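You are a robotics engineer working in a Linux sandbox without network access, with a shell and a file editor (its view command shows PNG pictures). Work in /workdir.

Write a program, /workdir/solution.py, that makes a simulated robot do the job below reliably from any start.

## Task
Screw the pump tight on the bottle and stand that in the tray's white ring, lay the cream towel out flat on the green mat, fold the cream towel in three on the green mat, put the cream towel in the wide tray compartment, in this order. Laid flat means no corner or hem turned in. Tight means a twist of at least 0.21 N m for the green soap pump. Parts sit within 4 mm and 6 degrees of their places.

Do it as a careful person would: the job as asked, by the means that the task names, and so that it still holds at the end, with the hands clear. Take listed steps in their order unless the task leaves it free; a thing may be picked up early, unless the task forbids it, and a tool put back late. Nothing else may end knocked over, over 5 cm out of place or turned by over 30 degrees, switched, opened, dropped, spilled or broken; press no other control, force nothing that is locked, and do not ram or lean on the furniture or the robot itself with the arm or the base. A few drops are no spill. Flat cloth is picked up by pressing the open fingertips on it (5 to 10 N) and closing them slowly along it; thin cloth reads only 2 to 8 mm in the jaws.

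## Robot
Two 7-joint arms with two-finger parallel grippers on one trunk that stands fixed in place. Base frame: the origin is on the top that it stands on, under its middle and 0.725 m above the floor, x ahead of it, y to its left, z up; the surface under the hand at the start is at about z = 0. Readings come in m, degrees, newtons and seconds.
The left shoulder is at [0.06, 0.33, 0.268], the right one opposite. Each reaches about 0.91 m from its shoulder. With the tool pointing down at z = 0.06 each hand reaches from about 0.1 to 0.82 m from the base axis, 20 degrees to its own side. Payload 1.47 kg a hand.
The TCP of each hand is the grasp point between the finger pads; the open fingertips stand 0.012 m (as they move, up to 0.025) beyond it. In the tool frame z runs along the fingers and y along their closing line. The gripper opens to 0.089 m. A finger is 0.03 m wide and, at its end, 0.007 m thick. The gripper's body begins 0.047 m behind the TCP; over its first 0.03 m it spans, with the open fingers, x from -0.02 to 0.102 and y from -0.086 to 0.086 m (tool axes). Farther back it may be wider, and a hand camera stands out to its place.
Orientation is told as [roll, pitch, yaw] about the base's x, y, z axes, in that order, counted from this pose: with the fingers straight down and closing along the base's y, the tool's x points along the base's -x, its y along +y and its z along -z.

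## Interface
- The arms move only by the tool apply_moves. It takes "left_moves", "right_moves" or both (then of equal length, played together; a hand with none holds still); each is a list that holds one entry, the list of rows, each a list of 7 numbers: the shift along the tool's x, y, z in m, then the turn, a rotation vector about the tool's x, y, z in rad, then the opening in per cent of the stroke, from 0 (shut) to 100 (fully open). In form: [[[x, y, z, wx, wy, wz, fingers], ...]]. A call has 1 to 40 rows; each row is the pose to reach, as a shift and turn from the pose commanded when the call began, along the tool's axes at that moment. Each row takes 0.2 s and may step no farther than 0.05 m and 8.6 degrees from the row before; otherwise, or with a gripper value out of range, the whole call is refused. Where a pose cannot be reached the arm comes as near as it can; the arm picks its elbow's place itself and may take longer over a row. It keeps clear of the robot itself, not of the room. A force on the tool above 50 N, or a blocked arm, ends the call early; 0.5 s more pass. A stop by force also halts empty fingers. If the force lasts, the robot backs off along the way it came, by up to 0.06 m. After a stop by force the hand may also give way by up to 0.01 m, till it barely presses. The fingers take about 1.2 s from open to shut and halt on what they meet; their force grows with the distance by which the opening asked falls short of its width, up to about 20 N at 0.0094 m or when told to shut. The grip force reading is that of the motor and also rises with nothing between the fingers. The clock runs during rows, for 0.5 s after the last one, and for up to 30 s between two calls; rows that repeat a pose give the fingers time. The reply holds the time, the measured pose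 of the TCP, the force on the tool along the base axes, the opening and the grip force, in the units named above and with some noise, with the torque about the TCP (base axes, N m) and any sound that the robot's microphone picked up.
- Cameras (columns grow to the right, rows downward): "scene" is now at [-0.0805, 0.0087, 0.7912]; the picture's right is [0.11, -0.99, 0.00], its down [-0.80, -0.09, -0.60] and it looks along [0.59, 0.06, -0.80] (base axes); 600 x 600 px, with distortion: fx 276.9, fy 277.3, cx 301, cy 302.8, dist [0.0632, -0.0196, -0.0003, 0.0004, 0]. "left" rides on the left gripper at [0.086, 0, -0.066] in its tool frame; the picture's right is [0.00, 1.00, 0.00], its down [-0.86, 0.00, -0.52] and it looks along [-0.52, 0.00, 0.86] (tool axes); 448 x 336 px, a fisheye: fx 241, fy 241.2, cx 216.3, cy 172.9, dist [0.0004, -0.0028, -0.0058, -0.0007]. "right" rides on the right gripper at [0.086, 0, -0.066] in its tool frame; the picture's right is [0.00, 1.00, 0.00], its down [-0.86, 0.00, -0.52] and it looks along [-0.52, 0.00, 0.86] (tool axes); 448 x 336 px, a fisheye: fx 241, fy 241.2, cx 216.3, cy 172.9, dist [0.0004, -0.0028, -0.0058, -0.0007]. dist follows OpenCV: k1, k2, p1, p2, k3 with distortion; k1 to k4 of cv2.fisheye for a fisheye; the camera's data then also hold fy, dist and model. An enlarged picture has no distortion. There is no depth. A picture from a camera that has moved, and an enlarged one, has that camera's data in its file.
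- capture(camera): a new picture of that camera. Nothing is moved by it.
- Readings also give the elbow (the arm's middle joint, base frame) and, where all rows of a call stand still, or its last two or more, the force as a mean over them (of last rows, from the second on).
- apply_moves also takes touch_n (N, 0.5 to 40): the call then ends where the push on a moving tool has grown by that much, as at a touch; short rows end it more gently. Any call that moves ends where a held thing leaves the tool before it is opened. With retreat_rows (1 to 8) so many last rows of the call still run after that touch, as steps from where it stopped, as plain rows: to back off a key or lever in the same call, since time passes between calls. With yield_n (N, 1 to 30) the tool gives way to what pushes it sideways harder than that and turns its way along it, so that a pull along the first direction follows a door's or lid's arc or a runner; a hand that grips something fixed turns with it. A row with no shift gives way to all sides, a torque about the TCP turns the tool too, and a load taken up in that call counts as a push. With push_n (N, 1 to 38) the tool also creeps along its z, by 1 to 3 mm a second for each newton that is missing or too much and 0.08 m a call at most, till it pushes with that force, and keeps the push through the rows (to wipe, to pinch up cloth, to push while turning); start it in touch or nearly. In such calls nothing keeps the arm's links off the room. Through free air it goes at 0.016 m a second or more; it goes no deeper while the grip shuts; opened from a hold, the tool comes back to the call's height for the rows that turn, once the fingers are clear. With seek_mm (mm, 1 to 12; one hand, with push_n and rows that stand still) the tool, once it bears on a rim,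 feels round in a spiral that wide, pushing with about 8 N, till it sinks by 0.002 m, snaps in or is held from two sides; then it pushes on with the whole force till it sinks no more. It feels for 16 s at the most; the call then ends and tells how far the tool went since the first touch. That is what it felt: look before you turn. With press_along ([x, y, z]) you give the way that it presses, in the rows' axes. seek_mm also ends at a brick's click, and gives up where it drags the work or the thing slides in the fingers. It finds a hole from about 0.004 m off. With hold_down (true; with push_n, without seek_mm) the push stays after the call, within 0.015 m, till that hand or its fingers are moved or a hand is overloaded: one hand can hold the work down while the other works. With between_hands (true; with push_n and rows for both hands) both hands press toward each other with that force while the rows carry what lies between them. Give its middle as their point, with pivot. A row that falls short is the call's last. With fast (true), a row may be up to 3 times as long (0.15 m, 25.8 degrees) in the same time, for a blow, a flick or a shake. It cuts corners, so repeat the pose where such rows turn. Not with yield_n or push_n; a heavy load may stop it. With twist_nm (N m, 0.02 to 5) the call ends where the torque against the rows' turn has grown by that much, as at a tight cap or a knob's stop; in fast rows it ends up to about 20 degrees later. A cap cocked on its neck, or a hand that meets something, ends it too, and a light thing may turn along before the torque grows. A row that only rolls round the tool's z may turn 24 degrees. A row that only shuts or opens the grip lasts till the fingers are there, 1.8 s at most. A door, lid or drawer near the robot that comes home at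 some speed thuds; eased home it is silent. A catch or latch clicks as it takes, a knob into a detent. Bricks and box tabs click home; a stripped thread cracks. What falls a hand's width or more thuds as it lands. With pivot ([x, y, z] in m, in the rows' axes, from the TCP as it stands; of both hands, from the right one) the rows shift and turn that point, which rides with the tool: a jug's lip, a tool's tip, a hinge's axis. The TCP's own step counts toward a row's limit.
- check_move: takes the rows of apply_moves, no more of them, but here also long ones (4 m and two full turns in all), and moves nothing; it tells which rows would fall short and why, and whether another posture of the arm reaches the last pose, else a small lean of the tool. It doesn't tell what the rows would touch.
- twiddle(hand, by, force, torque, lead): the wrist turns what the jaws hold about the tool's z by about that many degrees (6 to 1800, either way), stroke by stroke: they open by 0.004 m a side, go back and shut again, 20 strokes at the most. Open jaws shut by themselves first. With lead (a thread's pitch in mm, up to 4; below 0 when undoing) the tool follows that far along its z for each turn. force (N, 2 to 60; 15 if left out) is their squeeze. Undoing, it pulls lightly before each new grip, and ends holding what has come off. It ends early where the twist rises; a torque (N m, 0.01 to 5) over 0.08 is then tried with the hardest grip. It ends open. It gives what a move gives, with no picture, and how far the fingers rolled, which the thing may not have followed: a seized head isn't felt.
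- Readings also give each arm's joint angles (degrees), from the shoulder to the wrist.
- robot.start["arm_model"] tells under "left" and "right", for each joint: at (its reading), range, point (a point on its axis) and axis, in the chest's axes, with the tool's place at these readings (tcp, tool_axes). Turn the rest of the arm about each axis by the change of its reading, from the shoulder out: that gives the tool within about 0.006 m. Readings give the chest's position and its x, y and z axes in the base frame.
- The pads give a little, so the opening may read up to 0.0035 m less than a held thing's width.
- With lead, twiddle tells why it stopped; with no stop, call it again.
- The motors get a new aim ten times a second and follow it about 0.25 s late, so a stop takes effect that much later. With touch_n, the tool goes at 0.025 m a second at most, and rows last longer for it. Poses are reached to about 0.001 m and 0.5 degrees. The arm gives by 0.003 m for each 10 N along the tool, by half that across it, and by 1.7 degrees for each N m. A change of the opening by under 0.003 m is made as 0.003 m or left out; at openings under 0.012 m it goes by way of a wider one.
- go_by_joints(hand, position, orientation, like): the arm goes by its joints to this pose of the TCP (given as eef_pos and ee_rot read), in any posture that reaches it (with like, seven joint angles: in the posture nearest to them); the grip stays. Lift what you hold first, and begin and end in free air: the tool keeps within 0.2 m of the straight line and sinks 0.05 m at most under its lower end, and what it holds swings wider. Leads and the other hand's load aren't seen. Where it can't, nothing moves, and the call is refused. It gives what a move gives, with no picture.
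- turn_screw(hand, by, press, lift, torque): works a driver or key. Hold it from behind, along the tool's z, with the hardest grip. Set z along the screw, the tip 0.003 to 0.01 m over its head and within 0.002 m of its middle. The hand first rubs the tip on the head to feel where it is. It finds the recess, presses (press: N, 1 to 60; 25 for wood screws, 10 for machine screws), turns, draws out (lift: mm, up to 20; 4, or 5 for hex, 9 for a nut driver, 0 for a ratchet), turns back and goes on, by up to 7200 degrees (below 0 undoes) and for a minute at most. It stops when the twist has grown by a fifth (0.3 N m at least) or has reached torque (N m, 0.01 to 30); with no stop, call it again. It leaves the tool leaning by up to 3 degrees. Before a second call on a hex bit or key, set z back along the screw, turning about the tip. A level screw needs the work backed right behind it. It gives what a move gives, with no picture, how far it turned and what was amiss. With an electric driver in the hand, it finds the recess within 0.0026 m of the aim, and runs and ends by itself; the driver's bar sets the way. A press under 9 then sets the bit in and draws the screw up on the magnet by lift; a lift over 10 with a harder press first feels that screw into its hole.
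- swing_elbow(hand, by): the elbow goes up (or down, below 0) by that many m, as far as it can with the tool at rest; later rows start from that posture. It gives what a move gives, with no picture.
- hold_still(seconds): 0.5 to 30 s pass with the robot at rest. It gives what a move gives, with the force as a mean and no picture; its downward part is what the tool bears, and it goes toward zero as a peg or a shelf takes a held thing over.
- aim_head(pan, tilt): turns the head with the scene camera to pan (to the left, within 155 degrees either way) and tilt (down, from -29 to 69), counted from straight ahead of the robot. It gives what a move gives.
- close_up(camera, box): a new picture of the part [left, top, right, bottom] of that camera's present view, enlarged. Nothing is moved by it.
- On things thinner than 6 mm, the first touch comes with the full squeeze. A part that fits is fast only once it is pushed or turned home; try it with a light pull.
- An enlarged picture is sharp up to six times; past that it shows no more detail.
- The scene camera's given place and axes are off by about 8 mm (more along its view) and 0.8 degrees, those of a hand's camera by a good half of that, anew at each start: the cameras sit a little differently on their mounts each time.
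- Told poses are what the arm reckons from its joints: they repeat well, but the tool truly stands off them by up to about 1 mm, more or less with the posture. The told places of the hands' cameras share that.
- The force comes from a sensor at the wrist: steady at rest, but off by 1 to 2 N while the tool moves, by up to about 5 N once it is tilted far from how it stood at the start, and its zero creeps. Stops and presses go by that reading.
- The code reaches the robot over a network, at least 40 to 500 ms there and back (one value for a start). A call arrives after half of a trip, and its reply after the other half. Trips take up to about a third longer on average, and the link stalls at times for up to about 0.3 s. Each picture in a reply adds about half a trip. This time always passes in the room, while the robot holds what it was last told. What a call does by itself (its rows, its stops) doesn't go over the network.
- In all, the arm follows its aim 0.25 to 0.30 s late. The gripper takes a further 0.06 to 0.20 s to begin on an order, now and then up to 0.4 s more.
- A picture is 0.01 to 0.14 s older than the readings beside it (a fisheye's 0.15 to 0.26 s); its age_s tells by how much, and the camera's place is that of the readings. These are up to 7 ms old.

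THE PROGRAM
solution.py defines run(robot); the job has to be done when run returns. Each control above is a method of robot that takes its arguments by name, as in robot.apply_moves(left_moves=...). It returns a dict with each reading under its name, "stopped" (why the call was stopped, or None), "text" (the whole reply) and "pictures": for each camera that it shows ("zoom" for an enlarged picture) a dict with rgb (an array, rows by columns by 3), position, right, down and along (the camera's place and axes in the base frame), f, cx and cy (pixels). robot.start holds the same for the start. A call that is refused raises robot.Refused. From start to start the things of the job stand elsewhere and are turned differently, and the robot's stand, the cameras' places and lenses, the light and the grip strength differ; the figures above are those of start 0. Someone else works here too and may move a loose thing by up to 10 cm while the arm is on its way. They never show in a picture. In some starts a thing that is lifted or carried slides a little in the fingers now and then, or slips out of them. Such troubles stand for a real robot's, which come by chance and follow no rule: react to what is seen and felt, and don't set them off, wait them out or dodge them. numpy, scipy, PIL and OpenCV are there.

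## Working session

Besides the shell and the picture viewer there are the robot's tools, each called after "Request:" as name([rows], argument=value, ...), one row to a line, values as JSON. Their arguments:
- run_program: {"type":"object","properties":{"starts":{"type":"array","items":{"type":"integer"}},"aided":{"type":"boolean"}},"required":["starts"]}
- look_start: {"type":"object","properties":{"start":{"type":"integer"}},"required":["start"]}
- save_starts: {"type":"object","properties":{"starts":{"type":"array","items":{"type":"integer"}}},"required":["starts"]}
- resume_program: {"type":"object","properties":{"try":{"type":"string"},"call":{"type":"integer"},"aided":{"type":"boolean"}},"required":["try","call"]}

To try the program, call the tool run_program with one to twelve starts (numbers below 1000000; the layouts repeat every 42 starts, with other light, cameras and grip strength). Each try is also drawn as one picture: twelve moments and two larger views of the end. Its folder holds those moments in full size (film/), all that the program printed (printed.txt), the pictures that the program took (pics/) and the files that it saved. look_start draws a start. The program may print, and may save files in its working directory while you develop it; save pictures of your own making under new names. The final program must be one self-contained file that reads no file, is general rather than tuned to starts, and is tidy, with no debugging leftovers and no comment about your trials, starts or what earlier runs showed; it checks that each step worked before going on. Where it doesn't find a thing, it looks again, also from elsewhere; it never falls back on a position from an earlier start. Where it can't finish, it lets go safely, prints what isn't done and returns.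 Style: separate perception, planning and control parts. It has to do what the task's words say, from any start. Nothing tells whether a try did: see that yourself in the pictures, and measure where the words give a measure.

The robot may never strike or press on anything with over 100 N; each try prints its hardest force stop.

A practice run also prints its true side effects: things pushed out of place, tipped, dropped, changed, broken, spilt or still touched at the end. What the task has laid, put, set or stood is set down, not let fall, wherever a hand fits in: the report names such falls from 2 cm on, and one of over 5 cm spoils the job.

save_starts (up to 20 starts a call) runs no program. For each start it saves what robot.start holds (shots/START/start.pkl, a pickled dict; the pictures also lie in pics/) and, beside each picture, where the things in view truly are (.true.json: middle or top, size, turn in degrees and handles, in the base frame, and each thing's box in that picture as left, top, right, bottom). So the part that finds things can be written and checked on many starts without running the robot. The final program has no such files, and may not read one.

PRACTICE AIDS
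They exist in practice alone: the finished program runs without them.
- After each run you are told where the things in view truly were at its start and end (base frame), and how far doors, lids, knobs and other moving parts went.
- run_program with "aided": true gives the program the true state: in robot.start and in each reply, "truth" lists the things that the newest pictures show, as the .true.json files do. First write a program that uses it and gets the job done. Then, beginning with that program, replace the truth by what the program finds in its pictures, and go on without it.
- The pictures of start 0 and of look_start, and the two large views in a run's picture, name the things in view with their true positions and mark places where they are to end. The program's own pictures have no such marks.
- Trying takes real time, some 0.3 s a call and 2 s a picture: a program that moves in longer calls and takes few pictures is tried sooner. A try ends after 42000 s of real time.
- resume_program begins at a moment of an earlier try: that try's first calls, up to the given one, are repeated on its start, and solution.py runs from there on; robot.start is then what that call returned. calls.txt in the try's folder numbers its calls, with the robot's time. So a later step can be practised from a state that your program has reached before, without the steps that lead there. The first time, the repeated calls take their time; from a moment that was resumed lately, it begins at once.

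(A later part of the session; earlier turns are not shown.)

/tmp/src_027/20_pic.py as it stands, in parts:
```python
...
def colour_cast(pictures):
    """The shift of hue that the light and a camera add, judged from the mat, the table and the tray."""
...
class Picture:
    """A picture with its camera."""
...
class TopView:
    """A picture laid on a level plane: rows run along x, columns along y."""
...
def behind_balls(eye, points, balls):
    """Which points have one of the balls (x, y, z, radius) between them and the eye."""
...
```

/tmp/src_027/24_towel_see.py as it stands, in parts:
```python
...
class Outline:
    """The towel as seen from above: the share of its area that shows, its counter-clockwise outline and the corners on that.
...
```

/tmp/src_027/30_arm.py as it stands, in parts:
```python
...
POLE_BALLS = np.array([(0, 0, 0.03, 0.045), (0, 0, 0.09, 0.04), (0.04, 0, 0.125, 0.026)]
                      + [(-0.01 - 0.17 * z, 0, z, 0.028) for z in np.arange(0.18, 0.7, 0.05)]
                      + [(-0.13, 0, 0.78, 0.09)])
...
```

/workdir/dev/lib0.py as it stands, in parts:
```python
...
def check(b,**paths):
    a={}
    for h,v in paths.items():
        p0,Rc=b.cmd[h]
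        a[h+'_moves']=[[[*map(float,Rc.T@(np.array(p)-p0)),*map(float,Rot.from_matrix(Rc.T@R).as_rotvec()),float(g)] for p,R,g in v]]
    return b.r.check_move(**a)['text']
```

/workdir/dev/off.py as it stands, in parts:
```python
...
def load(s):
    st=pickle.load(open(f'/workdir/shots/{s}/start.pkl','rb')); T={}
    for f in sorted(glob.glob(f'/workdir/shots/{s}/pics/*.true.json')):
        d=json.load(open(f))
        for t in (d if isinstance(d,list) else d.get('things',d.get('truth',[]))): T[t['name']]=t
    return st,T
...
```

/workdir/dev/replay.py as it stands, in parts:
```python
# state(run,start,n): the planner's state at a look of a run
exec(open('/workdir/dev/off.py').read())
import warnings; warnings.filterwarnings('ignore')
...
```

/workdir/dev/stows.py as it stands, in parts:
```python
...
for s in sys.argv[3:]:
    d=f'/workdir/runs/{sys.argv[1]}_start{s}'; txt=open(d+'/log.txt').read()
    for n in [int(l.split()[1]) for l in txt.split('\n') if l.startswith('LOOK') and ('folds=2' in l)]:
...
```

```bash
cd /workdir; for s in 252 253 257 258 263 269 277 279 284 288 293; do echo "== $s"; grep -E "^LOOK|^RAISE|LEAVE twist" runs/027_start$s/log.txt | sed -E 's/Outline\(area=([0-9.]+),.*\]\) Box/\1 Box/; s/ hems.*//; s/Box\(\[[^]]*\],/(/; s/LOOK /#/; s/ +/ /g; s/short=/s/; s/folds=/f/; s/LEAVE twist/tw/' | awk '{printf "%s | ", $0} END{print ""}' | sed -E 's/\([-0-9.]+,\[ ?/[/g; s/ ?\]\)/]/g' | cut -c1-900; done
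```

```text
== 252
tw 0.335 | tw 0.375 | tw 0.44 | tw 0.485 | tw 0.505 | #124 0.32 [0.2116 0.1667] s0.1557 f0 | #126 0.32 [0.2119 0.1672] s0.1553 f0 | #142 0.36 [0.32 0.1258] s0.1150 f0 | #169 0.38 [0.2995 0.1507] s0.1526 f0 | #195 0.38 [0.2952 0.1571] s0.1602 f0 | #222 0.56 [0.3882 0.1597] s0.0880 f0 | #243 0.94 [0.3995 0.2513] s0.0277 f0 | #264 0.99 [0.414 0.2547] s0.0084 f0 | #283 0.66 [0.2731 0.2556] s0.0781 f1 | #302 0.35 [0.2604 0.1434] s0.1058 f2 | #319 0.36 [0.2775 0.1399] s0.1020 f2 | 
== 253
tw 0.175 | tw 0.26 | tw 0.295 | tw 0.345 | #124 0.31 [0.2298 0.1562] s0.1533 f0 | #126 0.32 [0.2299 0.157] s0.1534 f0 | #152 0.57 [0.3781 0.1729] s0.1000 f0 | #175 0.88 [0.3981 0.239] s0.0361 f0 | #195 1.00 [0.4146 0.2575] s0.0075 f0 | #218 0.68 [0.2789 0.2593] s0.0716 f1 | #239 0.36 [0.2707 0.1422] s0.1038 f2 | #258 0.36 [0.2631 0.1437] s0.1007 f2 | 
== 257
tw 0.44 | tw 0.475 | tw 0.535 | tw 0.555 | #124 0.32 [0.2294 0.1552] s0.1314 f0 | #136 0.32 [0.23 0.1558] s0.1312 f0 | #162 0.44 [0.3706 0.1301] s0.1259 f0 | RAISE lay_by_hem Mishap('the fingers closed on nothing') | #179 0.43 [0.3727 0.1297] s0.1235 f0 | #201 0.94 [0.397 0.2559] s0.0388 f0 | #225 0.94 [0.3994 0.2538] s0.0397 f0 | #245 0.88 [0.3696 0.2512] s0.0347 f0 | #271 0.57 [0.3821 0.1692] s0.0904 f0 | #294 0.90 [0.3905 0.2516] s0.0470 f0 | #314 0.95 [0.4083 0.2464] s0.0188 f0 | #336 1.00 [0.4127 0.2592] s0.0067 f0 | #358 0.70 [0.2843 0.2605] s0.0702 f1 | #378 0.35 [0.2673 0.1394] s0.1014 f2 | #395 0.39 [0.2837 0.1477] s0.1044 f2 | 
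== 258
tw 0.29 | tw 0.355 | tw 0.41 | tw 0.445 | #129 0.32 [0.223 0.1543] s0.1481 f0 | #131 0.32 [0.2237 0.1545] s0.1482 f0 | #158 0.39 [0.4473 0.1126] s0.1515 f0 | #184 0.44 [0.4075 0.1305] s0.1483 f0 | #204 0.87 [0.3813 0.2481] s0.0479 f0 | #226 1.01 [0.4157 0.2596] s0.0048 f0 | #246 0.69 [0.2837 0.2602] s0.0689 f1 | #267 0.35 [0.2676 0.1375] s0.1015 f2 | #285 0.35 [0.2718 0.1353] s0.1060 f2 | 
== 263
tw 0.125 | tw 0.185 | tw 0.205 | #127 0.35 [0.2525 0.1506] s0.1390 f0 | #129 0.35 [0.2532 0.1508] s0.1392 f0 | #154 0.57 [0.3787 0.1717] s0.1065 f0 | #175 0.93 [0.3962 0.252] s0.0268 f0 | #195 1.01 [0.4145 0.2588] s0.0122 f0 | #213 0.69 [0.2798 0.2622] s0.0745 f1 | #232 0.35 [0.2717 0.139] s0.1130 f2 | #251 0.37 [0.2681 0.1475] s0.1137 f2 | 
== 269
tw 0.22 | tw 0.22 | tw 0.335 | tw 0.37 | #129 0.33 [0.2303 0.1698] s0.1631 f0 | #141 0.34 [0.2309 0.1703] s0.1630 f0 | #167 0.52 [0.3668 0.1625] s0.0961 f0 | #192 0.85 [0.3755 0.2489] s0.0465 f0 | #212 0.91 [0.3952 0.2505] s0.0593 f0 | #236 1.00 [0.4157 0.256] s0.0083 f0 | RAISE fold Mishap("the right hand doesn't get down to the towel") | #253 1.00 [0.415 0.2565] s0.0084 f0 | #273 0.68 [0.2781 0.258] s0.0736 f1 | #293 0.35 [0.2665 0.1397] s0.1024 f2 | #310 0.37 [0.2762 0.1413] s0.0996 f2 | 
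== 277
RAISE check_hold Mishap('the pump has slipped') | RAISE insert Mishap('the pump has slipped') | tw 0.2 | tw 0.235 | tw 0.3 | tw 0.265 | tw 0.43 | #168 0.32 [0.2208 0.1583] s0.1570 f0 | #170 0.32 [0.2214 0.1588] s0.1561 f0 | #197 0.52 [0.3835 0.1611] s0.1163 f0 | #220 0.86 [0.3725 0.256] s0.0666 f0 | #243 1.01 [0.4156 0.2599] s0.0080 f0 | #262 0.70 [0.284 0.2608] s0.0687 f1 | #282 0.36 [0.2673 0.1428] s0.1028 f2 | #299 0.35 [0.2668 0.1397] s0.1025 f2 | 
== 279
tw 0.225 | tw 0.26 | tw 0.295 | tw 0.355 | #161 0.31 [0.2218 0.1565] s0.1520 f0 | #173 0.31 [0.2224 0.157] s0.1516 f0 | #200 0.57 [0.3788 0.1709] s0.1005 f0 | RAISE lay_by_hem Mishap('the right arm finds no way') | #211 0.57 [0.3777 0.1712] s0.1001 f0 | #233 0.96 [0.4026 0.2564] s0.0229 f0 | #257 0.99 [0.4126 0.2558] s0.0093 f0 | RAISE fold Mishap('the right arm finds no way') | #266 0.99 [0.4126 0.2557] s0.0094 f0 | #286 0.67 [0.2767 0.2577] s0.0775 f1 | #306 0.35 [0.2667 0.1375] s0.1038 f2 | #324 0.35 [0.27 0.1376] s0.1085 f2 | 
== 284
tw 0.25 | tw 0.275 | tw 0.365 | tw 0.385 | #119 0.32 [0.224 0.1569] s0.1517 f0 | #121 0.32 [0.2245 0.1572] s0.1516 f0 | #148 0.51 [0.3859 0.1494] s0.1261 f0 | #168 0.97 [0.4063 0.2556] s0.0136 f0 | #188 1.01 [0.4168 0.2578] s0.0072 f0 | #209 0.69 [0.2827 0.2603] s0.0714 f1 | #229 0.36 [0.2715 0.1402] s0.0977 f2 | #246 0.37 [0.2702 0.1454] s0.1058 f2 | 
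== 288
tw 0.315 | tw 0.36 | tw 0.435 | tw 0.43 | #121 0.32 [0.2301 0.1601] s0.1576 f0 | #133 0.32 [0.2302 0.1606] s0.1577 f0 | #161 0.50 [0.3403 0.1936] s0.1719 f0 | #185 0.74 [0.4027 0.2014] s0.0580 f0 | #208 0.99 [0.4119 0.2558] s0.0093 f0 | #228 0.66 [0.2737 0.2577] s0.0768 f1 | #249 0.34 [0.2643 0.1351] s0.1090 f2 | #266 0.35 [0.2655 0.1436] s0.1101 f2 | 
== 293
tw 0.23 | tw 0.305 | tw 0.34 | tw 0.37 | #124 0.32 [0.2341 0.1597] s0.1545 f0 | #136 0.32 [0.2347 0.1601] s0.1544 f0 | #164 0.52 [0.3822 0.1557] s0.1342 f0 | #189 0.50 [0.3927 0.1516] s0.1403 f0 | #212 0.92 [0.3888 0.2546] s0.0356 f0 | #232 0.99 [0.4126 0.2557] s0.0095 f0 | #252 0.67 [0.2748 0.2593] s0.0741 f1 | #272 0.35 [0.2686 0.1366] s0.1061 f2 | #292 0.34 [0.2552 0.144] s0.1064 f2 | #313 0.34 [0.2632 0.1359] s0.1100 f2 | 
```

```bash
cd /workdir; ls runs/027_start263/pics | wc -l; ls runs/027_start263/pics | tail -24 | tr '\n' ' '; f=$(ls runs/027_start263/pics/*.json | tail -1); cat $f; echo; tail -5 runs/027_start263/calls.txt | cut -c1-250; grep -n "hold_" runs/027_start263/log.txt | tail -8 | cut -c1-220; grep -n "hold_still" runs/027_start263/calls.txt | tail -3
```

```text
118
254_zoom.json 254_zoom.png 260_zoom.json 260_zoom.png 273_zoom.json 273_zoom.png 274_zoom.json 274_zoom.png 275_zoom.json 275_zoom.png 276_scene.json 276_scene.png 279_zoom.json 279_zoom.png 293_zoom.json 293_zoom.png 294_zoom.json 294_zoom.png 295_zoom.json 295_zoom.png 296_scene.json 296_scene.png 297_zoom.json 297_zoom.png {"position": [-0.088, 0.0047, 0.7827], "right": [0.0661, -0.9978, 0.0], "down": [-0.8626, -0.0571, -0.5026], "along": [0.5015, 0.0332, -0.8645], "f": 3011.1, "cx": 383.0, "cy": 379.9, "age_s": 0.075}
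250 607.4 s close_up
251 608.0 s close_up
252 608.9 s close_up
253 609.5 s capture
254 610.6 s close_up
129:#102 hold_ {'seconds': 0.8} t=199.0/935 l p=[0.1939,-0.0601,0.1836] r=[-130.3,-89.7,10.2] F=[-1.6,0.6,-1.2] T=[-0.17,0.07,0.27] g=0.0474/24.1
130:#102 hold_ {'seconds': 0.8} t=199.0/935 r p=[0.1933,-0.0653,0.253] r=[0.3,0.1,-101.8] F=[0.3,-0.1,-0.2] T=[0.0,0.04,0.0] g=0.0883/0.0
136:#106 hold_ {'seconds': 0.6} t=209.4/1004 l p=[0.1943,-0.0606,0.184] r=[-146.5,-90.0,25.8] F=[-2.0,0.8,-1.0] T=[-0.15,0.05,0.0] g=0.0474/24.2
137:#106 hold_ {'seconds': 0.6} t=209.4/1004 r p=[0.1916,-0.0651,0.2516] r=[0.1,-0.3,109.6] F=[0.7,-0.3,0.1] T=[0.01,0.02,0.25] g=0.0288/27.3
141:#108 hold_ {'seconds': 0.6} t=212.2/1018 l p=[0.1944,-0.0606,0.184] r=[-150.5,-90.0,29.7] F=[-1.7,0.8,-1.0] T=[-0.15,0.04,-0.07] g=0.0474/23.9
142:#108 hold_ {'seconds': 0.6} t=212.2/1018 r p=[0.1917,-0.0651,0.2515] r=[0.1,-0.3,105.7] F=[0.4,-0.3,0.2] T=[-0.01,0.01,0.3] g=0.0288/26.9
146:#110 hold_ {'seconds': 0.6} t=215.0/1033 l p=[0.1943,-0.0605,0.184] r=[-160.9,-90.0,40.1] F=[-2.0,0.8,-0.9] T=[-0.14,0.02,-0.08] g=0.0474/24.0
147:#110 hold_ {'seconds': 0.6} t=215.0/1033 r p=[0.1916,-0.065,0.2515] r=[0.1,-0.3,102.0] F=[0.5,0.0,0.0] T=[-0.03,0.02,0.33] g=0.0288/26.4
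106:106 209.4 s hold_still
108:108 212.2 s hold_still
110:110 215.0 s hold_still
```

```bash
cd /workdir; cat src/60_towel.py; cat src/24_towel_see.py | head -120
```

```text
# ---------------------------------------------------------------- the job: the towel

class Cloth:
    """The hands' skills with the towel."""

    def __init__(self, rig, eyes):
        self.rig, self.eyes, self.room, self.chooser = rig, eyes, rig.planner.room, Chooser(rig.planner)
        self.seen = None

    def look(self, around, height):
        """The towel's outline, seen with the arms out of the way."""
        self.rig.rest_both()
        self.seen = self.eyes.find_towel(around, height)
        self.room.clutter.update(self.seen)
        return self.seen

    def still_there(self):
        if self.seen.has_moved(self.eyes.towel(self.seen.around, self.seen.height)):
            raise Mishap("the towel has moved")

    def pinch(self, pinches, push=8):
        """Sets the fingertips of these hands on the cloth, then shuts them slowly along it."""
        rig = self.rig
        if not rig.follow({hand: [pinch.pose(0.055)] for hand, pinch in pinches.items()}, step=0.03,
                          grips={hand: percent(pinch.opening) for hand, pinch in pinches.items()}):
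            raise Mishap("the hands don't get down to the towel")
        for hand, pinch in pinches.items():
            rig.move(hand, pinch.pose(0.008), step=0.004, touch_n=3)
            if "out of reach" in rig.reply["text"] and rig.tips(hand)[2] > pinch.point[2] + 0.016:
                rig.planner.bar(hand, rig.joints()[hand])
                self.room.misses = self.room.misses + [pinch.point]
                raise Mishap(f"the {hand} hand doesn't get down to the towel")
        for hand in pinches:
            for _ in range(3):
                grips = np.linspace(percent(rig.gap(hand)), 0, 2 + int(rig.gap(hand) / 0.016))
                if rig.set_fingers([hand], *[grips[0]] * 3, *grips, push_n=push, press_along=(rig.pose(hand)[1].T @ -UP).tolist()):
                    break
        rig.follow({hand: [(rig.pose(hand)[0] + UP * 0.008, rig.pose(hand)[1])] for hand in pinches})
        missed = [pinch.point for hand, pinch in pinches.items() if not rig.holds(hand)]
        self.room.misses = self.room.misses + missed if missed else []
        if missed:
            raise Mishap("the fingers closed on nothing")

    def let_go(self, hands, grip=50):
        rig = self.rig
        rig.set_fingers(hands, grip)
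        rig.follow({hand: [(rig.pose(hand)[0] + UP * 0.08, rig.pose(hand)[1])] for hand in hands}, step=0.025)

    def carry(self, scripts, **options):
        """Moves hands that must get through and keep their hold on the cloth."""
        if not self.rig.follow(scripts, **options) or not all(map(self.rig.holds, scripts)):
            raise Mishap(self.rig.stopped() or "the towel was lost or a pose was out of reach")

    def take(self, plans, pinches):
        """Brings the hands over their places, one after the other, and pinches."""
        for hand in pinches:
            self.rig.begin(hand, [plans[hand]], check=False)
        if len(pinches) > 1:
            if not self.rig.in_reach({hand: plans[hand].poses[1:] for hand in HANDS}):
                for hand in HANDS:
                    self.rig.planner.bar(hand, plans[hand].joints[0])
                raise Mishap("the arms would be in each other's way")
            self.still_there()
        self.pinch(pinches)

    def stretch(self, limit):
        """Draws the hands apart until the cloth is taut; gives the distance between the fingertips."""
        rig = self.rig
        between = rig.tips("left") - rig.tips("right")
        more = unit(between) * (limit - np.linalg.norm(between)) / 2
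        rig.follow({hand: [(rig.pose(hand)[0] + more * SIDE[hand], rig.pose(hand)[1])] for hand in HANDS}, step=0.004, touch_n=3)
        return float(np.linalg.norm(rig.tips("left") - rig.tips("right")))

    def lay(self, lay, plans, widest):
        """Lifts the towel with both hands, draws it taut and lays it down."""
        self.carry({hand: plans[hand].poses[2:-3] for hand in HANDS}, step=0.035, smooth=True)
        wider = lay.site.along * (self.stretch(widest) - 0.002 - lay.span) / 2
        poses = {hand: [(position + wider * SIDE[hand], axes) for position, axes in plans[hand].poses[-3:]] for hand in HANDS}
        self.carry({hand: poses[hand][:2] for hand in HANDS}, step=0.02, smooth=True)
        by_tray = {hand: self.room.tray.distance(poses[hand][2][0] + poses[hand][2][1][:, 2] * FINGER_REACH) < 0.036 for hand in HANDS}
        self.carry({hand: [(poses[hand][2][0] + UP * TRAY_HEIGHT * by_tray[hand], poses[hand][2][1])] for hand in HANDS}, step=0.01)
        self.let_go(HANDS)

    def slide_tray(self, goal):
        """Takes the tray by a wall, slides it towards a goal and looks where it is; False if it wasn't taken."""
        rig = self.rig
        ways = tray_slides(self.room, goal, self.seen)
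        found = self.chooser.one([(0.0, None, hand, lambda: ways) for hand in HANDS], rig.joints())
        if not found:
            return False
        hand, taken = found[1], False
        plan = rig.begin(hand, found[2])
        pinch = ways[plan.index].pinch
        rig.carry(hand, pinch.pose(0.04), step=0.02, grip=percent(pinch.opening), rest=2)
        if rig.move(hand, plan.poses[1], step=0.004, touch_n=4):
            rig.set_fingers([hand], 20, 10, 0)
            taken = rig.holds(hand)
        if taken:
            rig.move(hand, plan.poses[2], step=0.004, step_angle=1.5, touch_n=20)
        self.let_go([hand], 35)
        rig.rest_both()
        self.eyes.follow_tray(0.0)
        return taken

    def make_room(self):
        """Moves the tray a little aside where the flat towel would hardly fit beside it, and back where that was too far."""
        room = self.room
        home, goal = room.tray, roomier_tray(room)
        for _ in range(3):
            if not (goal and self.slide_tray(goal)) or np.linalg.norm(room.tray.centre - home.centre) < TRAY_SLIDE + 0.005:
                return
            goal = Box(goal.centre, room.tray.yaw, TRAY_SIZE)

    def homes(self):
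        """The best sites (cost, box) for the flat towel, rated also by how well the arms can fold it there."""
        rated = []
        for cost, site in Sites(self.room, 0.025).best(TOWEL_SIZE)[:4]:
            ends = [folds(self.room, box, [Corner(point, 0.0) for point in box.corners()], FIRST_FLAP, LAYER)
                    for box in (site, site.facing(site.yaw + 180))]
            chosen = [self.chooser.two(choices, dict.fromkeys(HANDS, REST_POSTURE)) for choices in ends]
            rated.append((1.5 * cost - 0.6 * min(found[1]["left"].merit if found else -10.0 for found in chosen), site))
        least = min(cost for cost, _ in rated)
        return [(cost - least, site) for cost, site in rated if cost < least + 4]

    def lay_by_hem(self, sites, places, hems):
        """Lays the towel out by one of the hems; gives the lay, that hem and the face that is up, or None if the arms can't."""
        chosen = self.chooser.two([choice for hem in hems for choice in hem_lays(self.room, sites, places, hem)], self.rig.joints())
        if not chosen:
            return None
        (lay, hem, face), plans, pinches = chosen
        self.take(plans, pinches)
        self.lay(lay, plans, hem.length - 2 * SIDE_INSET + 0.02)
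        return lay, hem, face

    def lay_by_diagonal(self, sites, corner):
        """Trails the towel from a corner, takes the corner that trails last, and lays it doubled; gives that corner, or None."""
        rig = self.rig
        found = self.chooser.one(trails(self.room, sites, corner), rig.joints())
        if not found:
            return None
        trail, hand, plans, ways = found
        plan = rig.begin(hand, plans)
        held, tail, chosen = ways[plan.index].pinch, corner, None
        self.still_there()
        self.pinch({hand: held})
        self.carry({hand: plan.poses[2:4]}, step=0.035, smooth=True, rest=3)
        self.carry({hand: plan.poses[4:6]}, step=0.02, smooth=True)
        trailed = self.eyes.towel(trail.site.centre)
        if len(trailed.points):
            tail = trailed.far_end(at_height(rig.pose(hand)[0], 0.0), -trail.aside)
            if trail.is_whole(tail.point):
                chosen = self.chooser.two(diagonal_lays(self.room, sites, trail, held, rig.pose(hand), tail), rig.joints(), [hand])
        if chosen:
            self.take(*chosen[1:])
            self.lay(*chosen[:2], DIAGONAL_SPAN)
        else:
            top, axes = plan.poses[3]
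            self.carry({hand: [(top, axes), (at_height(top, 0.33), axes), plan.poses[6]]}, step=0.03, smooth=True)
            self.let_go([hand])
            self.chooser.doubt += 0.5
        return tail

    def fold(self, boxes, flap, below):
        """Turns a flap over from the hardest of the ends that the boxes face, and gives that box; None unless the arms can do them all."""
        options = [self.chooser.two(folds(self.room, box, self.seen.tips(box), flap, below), self.rig.joints()) for box in boxes]
        if not all(options):
            return None
        box, plans, pinches = min(options, key=lambda option: option[1]["left"].merit)
        self.take(plans, pinches)
        self.carry({hand: plans[hand].poses[2:-2] for hand in HANDS}, step=0.015, step_angle=5)
        self.rig.set_fingers(HANDS, 25)
        self.rig.follow({hand: plans[hand].poses[-2:] for hand in HANDS}, step=0.012)
        return box

    def stow(self, packet):
        """Carries the folded towel into the compartment; False if no arm can."""
        ways = stow_ways(self.room, packet)
        found = self.chooser.one([(0.0, packet, hand, lambda: ways) for hand in HANDS], self.rig.joints())
        if not found:
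            return False
        hand = found[1]
        plan = self.rig.begin(hand, found[2])
        self.still_there()
        self.pinch({hand: ways[plan.index].pinch}, 10)
        self.carry({hand: plan.poses[2:4]}, step=0.02, smooth=True)
        self.carry({hand: plan.poses[4:5]}, step=0.022, step_angle=5, smooth=True, rest=8)
        self.carry({hand: plan.poses[5:-1]}, step=0.012)
        self.rig.set_fingers([hand], 55)
        self.rig.move(hand, plan.poses[-1], step=0.02)
        return True

    def free_hands(self):
        """Lowers the towel onto the mat if it is held, and lets go."""
        rig = self.rig
        self.chooser.doubt += 0.7
        holding = {hand: rig.pose(hand) for hand in HANDS if rig.holds(hand)}
        middle = np.mean([pose[0] for pose in holding.values()], 0) if holding else np.zeros(3)
        if middle[2] > 0.2:
            home = at_height(Sites(self.room, 0.05).best(DOUBLED_SIZE)[0][1].centre - middle, 0.0)
            rig.follow({hand: [(position + home, axes)] for hand, (position, axes) in holding.items()}, step=0.025, smooth=True)
        if middle[2] > 0.07:
            rig.follow({hand: [(at_height(rig.pose(hand)[0], 0.06), rig.pose(hand)[1])] for hand in holding}, step=0.025)
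        low = [hand for hand in HANDS if rig.pose(hand)[0][2] < 0.3 or hand in holding]
        if low:
            self.let_go(low)


# ---------------------------------------------------------------- perception: the towel

DOUBLED_SHARE = 0.72
TOWEL_VIEW = 0.36


class Corner:
    """A point of the towel's outline; `inward` is the bearing that halves its angle."""

    def __init__(self, point, inward, angle=90.0, fault=0.0, index=0):
        self.point, self.inward, self.angle, self.fault, self.index = at_height(point, 0.0), inward, angle, fault, index
        self.clean = fault < 1.6


class Hem:
    """A side of the towel between two corners; the cloth lies to the left of the way from the first to the second."""

    def __init__(self, first, second, long):
        self.corners, self.long, self.fault = (first, second), long, 0.0
        self.along = unit(second.point - first.point)
        self.outward = np.cross(self.along, UP)
        self.length, self.depth = TOWEL_SIZE if long else TOWEL_SIZE[::-1]


def fit_line(points):
    """Middle, direction and roughness of the line through level points."""
    middle = points.mean(0)
    _, spread, axes = np.linalg.svd(points[:, :2] - middle[:2], full_matrices=False)
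    direction = at_height(axes[0], 0.0)
    return middle, direction * np.sign(direction @ (points[-1] - points[0])), spread[1] / np.sqrt(len(points))


class Outline:
    """The towel as seen from above: the share of its area that shows, its counter-clockwise outline and the corners on that.

    `hidden` and `likely` tell for points whether the camera can't see them and whether the towel is to be expected there."""

    STEP = 0.002

    def __init__(self, picture, centre, height, hidden, likely):
        self.view = view = TopView(picture, centre, TOWEL_VIEW, 0.0015, height)
        self.around, self.height = centre, height
        self.share, self.points, self.corners, self.mask = 0.0, np.zeros((0, 3)), [], np.zeros(view.kind.shape, bool)
        hues = picture.hues(cv2.GaussianBlur(view.colours, (0, 0), 1.0)) - HUES[TOWEL]
        bright = view.colours.max(-1) > 24
        cloth = bright & (hues[..., 0] > -0.19) & (hues[..., 0] < 0.12) & (np.abs(hues[..., 1] + 0.015) < 0.095)
        unseen = ~cloth & ~np.isin(view.kind, (MAT, TABLE, TRAY)) | hidden(view.points)
        self.unseen = ndimage.binary_opening(unseen, iterations=4)
        labels, count = ndimage.label(ndimage.binary_opening(cloth & ~unseen, iterations=2))
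        areas = np.bincount(labels[likely(view.points)], minlength=count + 1)[1:]
        if not areas.any():
            return
        cloth = labels == 1 + np.argmax(areas)
        hull = cv2.fillConvexPoly(np.zeros(cloth.shape, np.uint8), cv2.convexHull(np.argwhere(cloth)[:, ::-1].copy()), 1)
        self.mask = ndimage.binary_fill_holes(ndimage.binary_closing(cloth | (hull.astype(bool) & self.unseen), iterations=2))
        border = max(cv2.findContours(self.mask.astype(np.uint8), cv2.RETR_EXTERNAL, cv2.CHAIN_APPROX_NONE)[0], key=len)
        self.share = self.mask.sum() * view.cell ** 2 / TOWEL_SIZE.prod()
        if self.share > 0.01:
            self._trace(view.place(border[:, 0, ::-1]) * [1, 1, 0])
            self._find_corners()

    def _trace(self, points):
        points = ndimage.gaussian_filter1d(points, 1.0, axis=0, mode="wrap")
        if np.cross(points, np.roll(points, -1, 0))[:, 2].sum() < 0:
            points = points[::-1]
        run = np.r_[0, np.cumsum(np.linalg.norm(np.diff(points, axis=0), axis=1))]
        self.points = np.stack([np.interp(np.arange(0, run[-1], self.STEP), run, p) for p in points.T], 1)

    def section(self, first, last):
        return self.points[np.arange(first, first + (last - first) % len(self.points) + 1) % len(self.points)]

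    def _find_corners(self):
        ahead, behind = (np.roll(self.points, -k, 0) - self.points for k in (12, -12))
        self.angles = angles = np.degrees(np.arctan2(np.cross(ahead, behind)[:, 2], np.sum(ahead * behind, 1))) % 360
        doubtful = ndimage.binary_dilation(self.unseen, iterations=5).astype(np.float32)
        for i in np.flatnonzero((angles == ndimage.minimum_filter1d(angles, 17, mode="wrap")) & (angles < 140)):
            (a, back, rough_a), (b, on, rough_b) = fit_line(self.section(i - 20, i - 3)[::-1]), fit_line(self.section(i + 3, i + 20))
            angle = (bearing(back) - bearing(on)) % 360
            tip = self.points[i]
            meeting = a + back * np.cross(b - a, on)[2] / (np.cross(back, on)[2] + 1e-9)
            blunt = min(np.linalg.norm(meeting - tip), 0.02)
            fault = np.sqrt(((angle - 87) / 24) ** 2 + (rough_a ** 2 + rough_b ** 2) / 0.0016 ** 2 + (blunt / 0.007) ** 2)
            fault += 3 * self.view.at(doubtful, self.section(i - 6, i + 6)).max()
            point = meeting if blunt < 0.006 else tip
            self.corners.append(Corner(point, bearing(on) + angle / 2, angle, fault, i))

    def best_corners(self, misses):
        """Corners in the order in which they are likely to be the towel's own: clean, standing out, and not missed before."""
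        middle = at_height(self.view.points[self.mask].mean(0), 0.0)
        return sorted(self.corners, key=lambda c: c.fault - 40 * np.linalg.norm(c.point - middle) + count_near(misses, c.point, 0.08))

    def nearest(self, point, within):
        near = [c for c in self.corners if np.linalg.norm(c.point - at_height(point, 0)) < within]
        return min(near, key=lambda c: np.linalg.norm(c.point - at_height(point, 0)) + 0.004 * c.fault, default=None)

    def hems(self):
        """Hems by which the towel may be laid out, the most promising first."""
        return sorted(self._upper_hems() + self._open_hems(), key=lambda hem: hem.fault)

    def _open_hems(self):
        """Whole hems that lie along the outline.

        On a doubled towel a hem counts if both corners are clean, or if it is a short one from a clean corner to one of its ends."""
        doubled, hems = self.share < DOUBLED_SHARE, []
        extent = {c: np.linalg.norm(self.points - c.point, axis=1).max() for c in self.corners}
        for a, b in itertools.permutations(self.corners, 2):
            chord, line = b.point - a.point, self.section(a.index, b.index)
            length, dent = np.linalg.norm(chord), np.cross(unit(chord), line - a.point)[:, 2]
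            hem = Hem(a, b, length > TOWEL_SIZE.mean())
            lack, (inner, outer) = hem.length - length, sorted((a, b), key=extent.get)
            if not (-0.015 < lack < 0.07 and np.abs(dent).max() < 0.13 * length and len(line) * self.STEP < 1.15 * length):
                continue
            hem.fault = 80 * dent.max() - 40 * dent.min() + 90 * max(lack - 0.01, 0)
            if doubled and not hem.long and inner.clean and extent[outer] > max(0.4, max(extent.values()) - 0.025):
                hem.fault += 3 * inner.fault + 4
                hems.append(hem)
            elif (lack < (0.02 if hem.long else 0.012) and a.clean and b.clean) if doubled else a.clean or b.clean:
                hem.fault += min(a.fault, 2.5) + min(b.fault, 2.5) + 3 * (doubled and not hem.long)
                hems.append(hem)
        return hems
```

```bash
cd /workdir; cat > dev/check.py <<'E'
# check.py run out starts... : from the try's own pictures: towel flat, after each fold, at the end
import sys,os
exec(open('/workdir/dev/off.py').read())
def views(d):
    out=[]
    for f in sorted(glob.glob(d+'/pics/*_zoom.json'),key=lambda f:int(os.path.basename(f).split('_')[0])):
        j=json.load(open(f))
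        if j['position'][2]<0.7 or j['position'][0]>0.05 or j['f']>1100: continue
        j['rgb']=cv2.imread(f[:-4]+'png')[:,:,::-1].copy(); out.append((os.path.basename(f).split('_')[0],j))
    return out
def row(d,size=300):
    V=views(d); whole=sorted(glob.glob(d+'/pics/*_scene.json'))[-1]; j=json.load(open(whole)); j['rgb']=cv2.imread(whole[:-4]+'png')[:,:,::-1].copy(); cast=colour_cast([Picture(j)])
    O=[]
    for n,j in V[::-1]:
        p=Picture(j,cast); ray=p.axes@[(j['rgb'].shape[1]/2-j['cx'])/j['f'],(j['rgb'].shape[0]/2-j['cy'])/j['f'],1]; c=p.position-ray*p.position[2]/ray[2]
        o=Outline(p,c,0.008,lambda P:behind_balls(p.position,P,(POLE_BALLS+[0,0,0,0.012])[:-2]),lambda P:np.linalg.norm(P-c,axis=-1)<0.22)
        if not len(o.points): continue
        m=o.points.mean(0)
        if O and abs(O[-1][1]-o.share)<0.08 and np.linalg.norm(O[-1][2]-m)<0.06: continue
        O.append((n,o.share,m,p))
        if o.share>0.9 or len(O)==4: break
    T=[]
    for n,share,m,p in O[::-1]:
        r=0.26 if share>0.8 else 0.2
        v=TopView(p,m,r,2*r/size,0.008); im=np.ascontiguousarray(np.clip(v.colours*200/np.percentile(v.colours,93),0,255).astype(np.uint8)[::-1,::-1,::-1][:size,:size])
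        cv2.putText(im,f"{d.split('start')[1]} pic{n} {share:.2f}",(2,12),0,0.45,(0,255,255),1); T.append(im)
    return np.hstack([np.zeros((size,size,3),np.uint8)]*(4-len(T))+T)
R=[row(f'/workdir/runs/{sys.argv[1]}_start{s}') for s in sys.argv[3:]]
cv2.imwrite(sys.argv[2],np.vstack(R))
E
export OMP_NUM_THREADS=1; python3 dev/check.py 027 /tmp/k1.png 252 253 257 258 263 269 & python3 dev/check.py 027 /tmp/k2.png 277 279 284 288 293; wait
```

```text
(no output)
```

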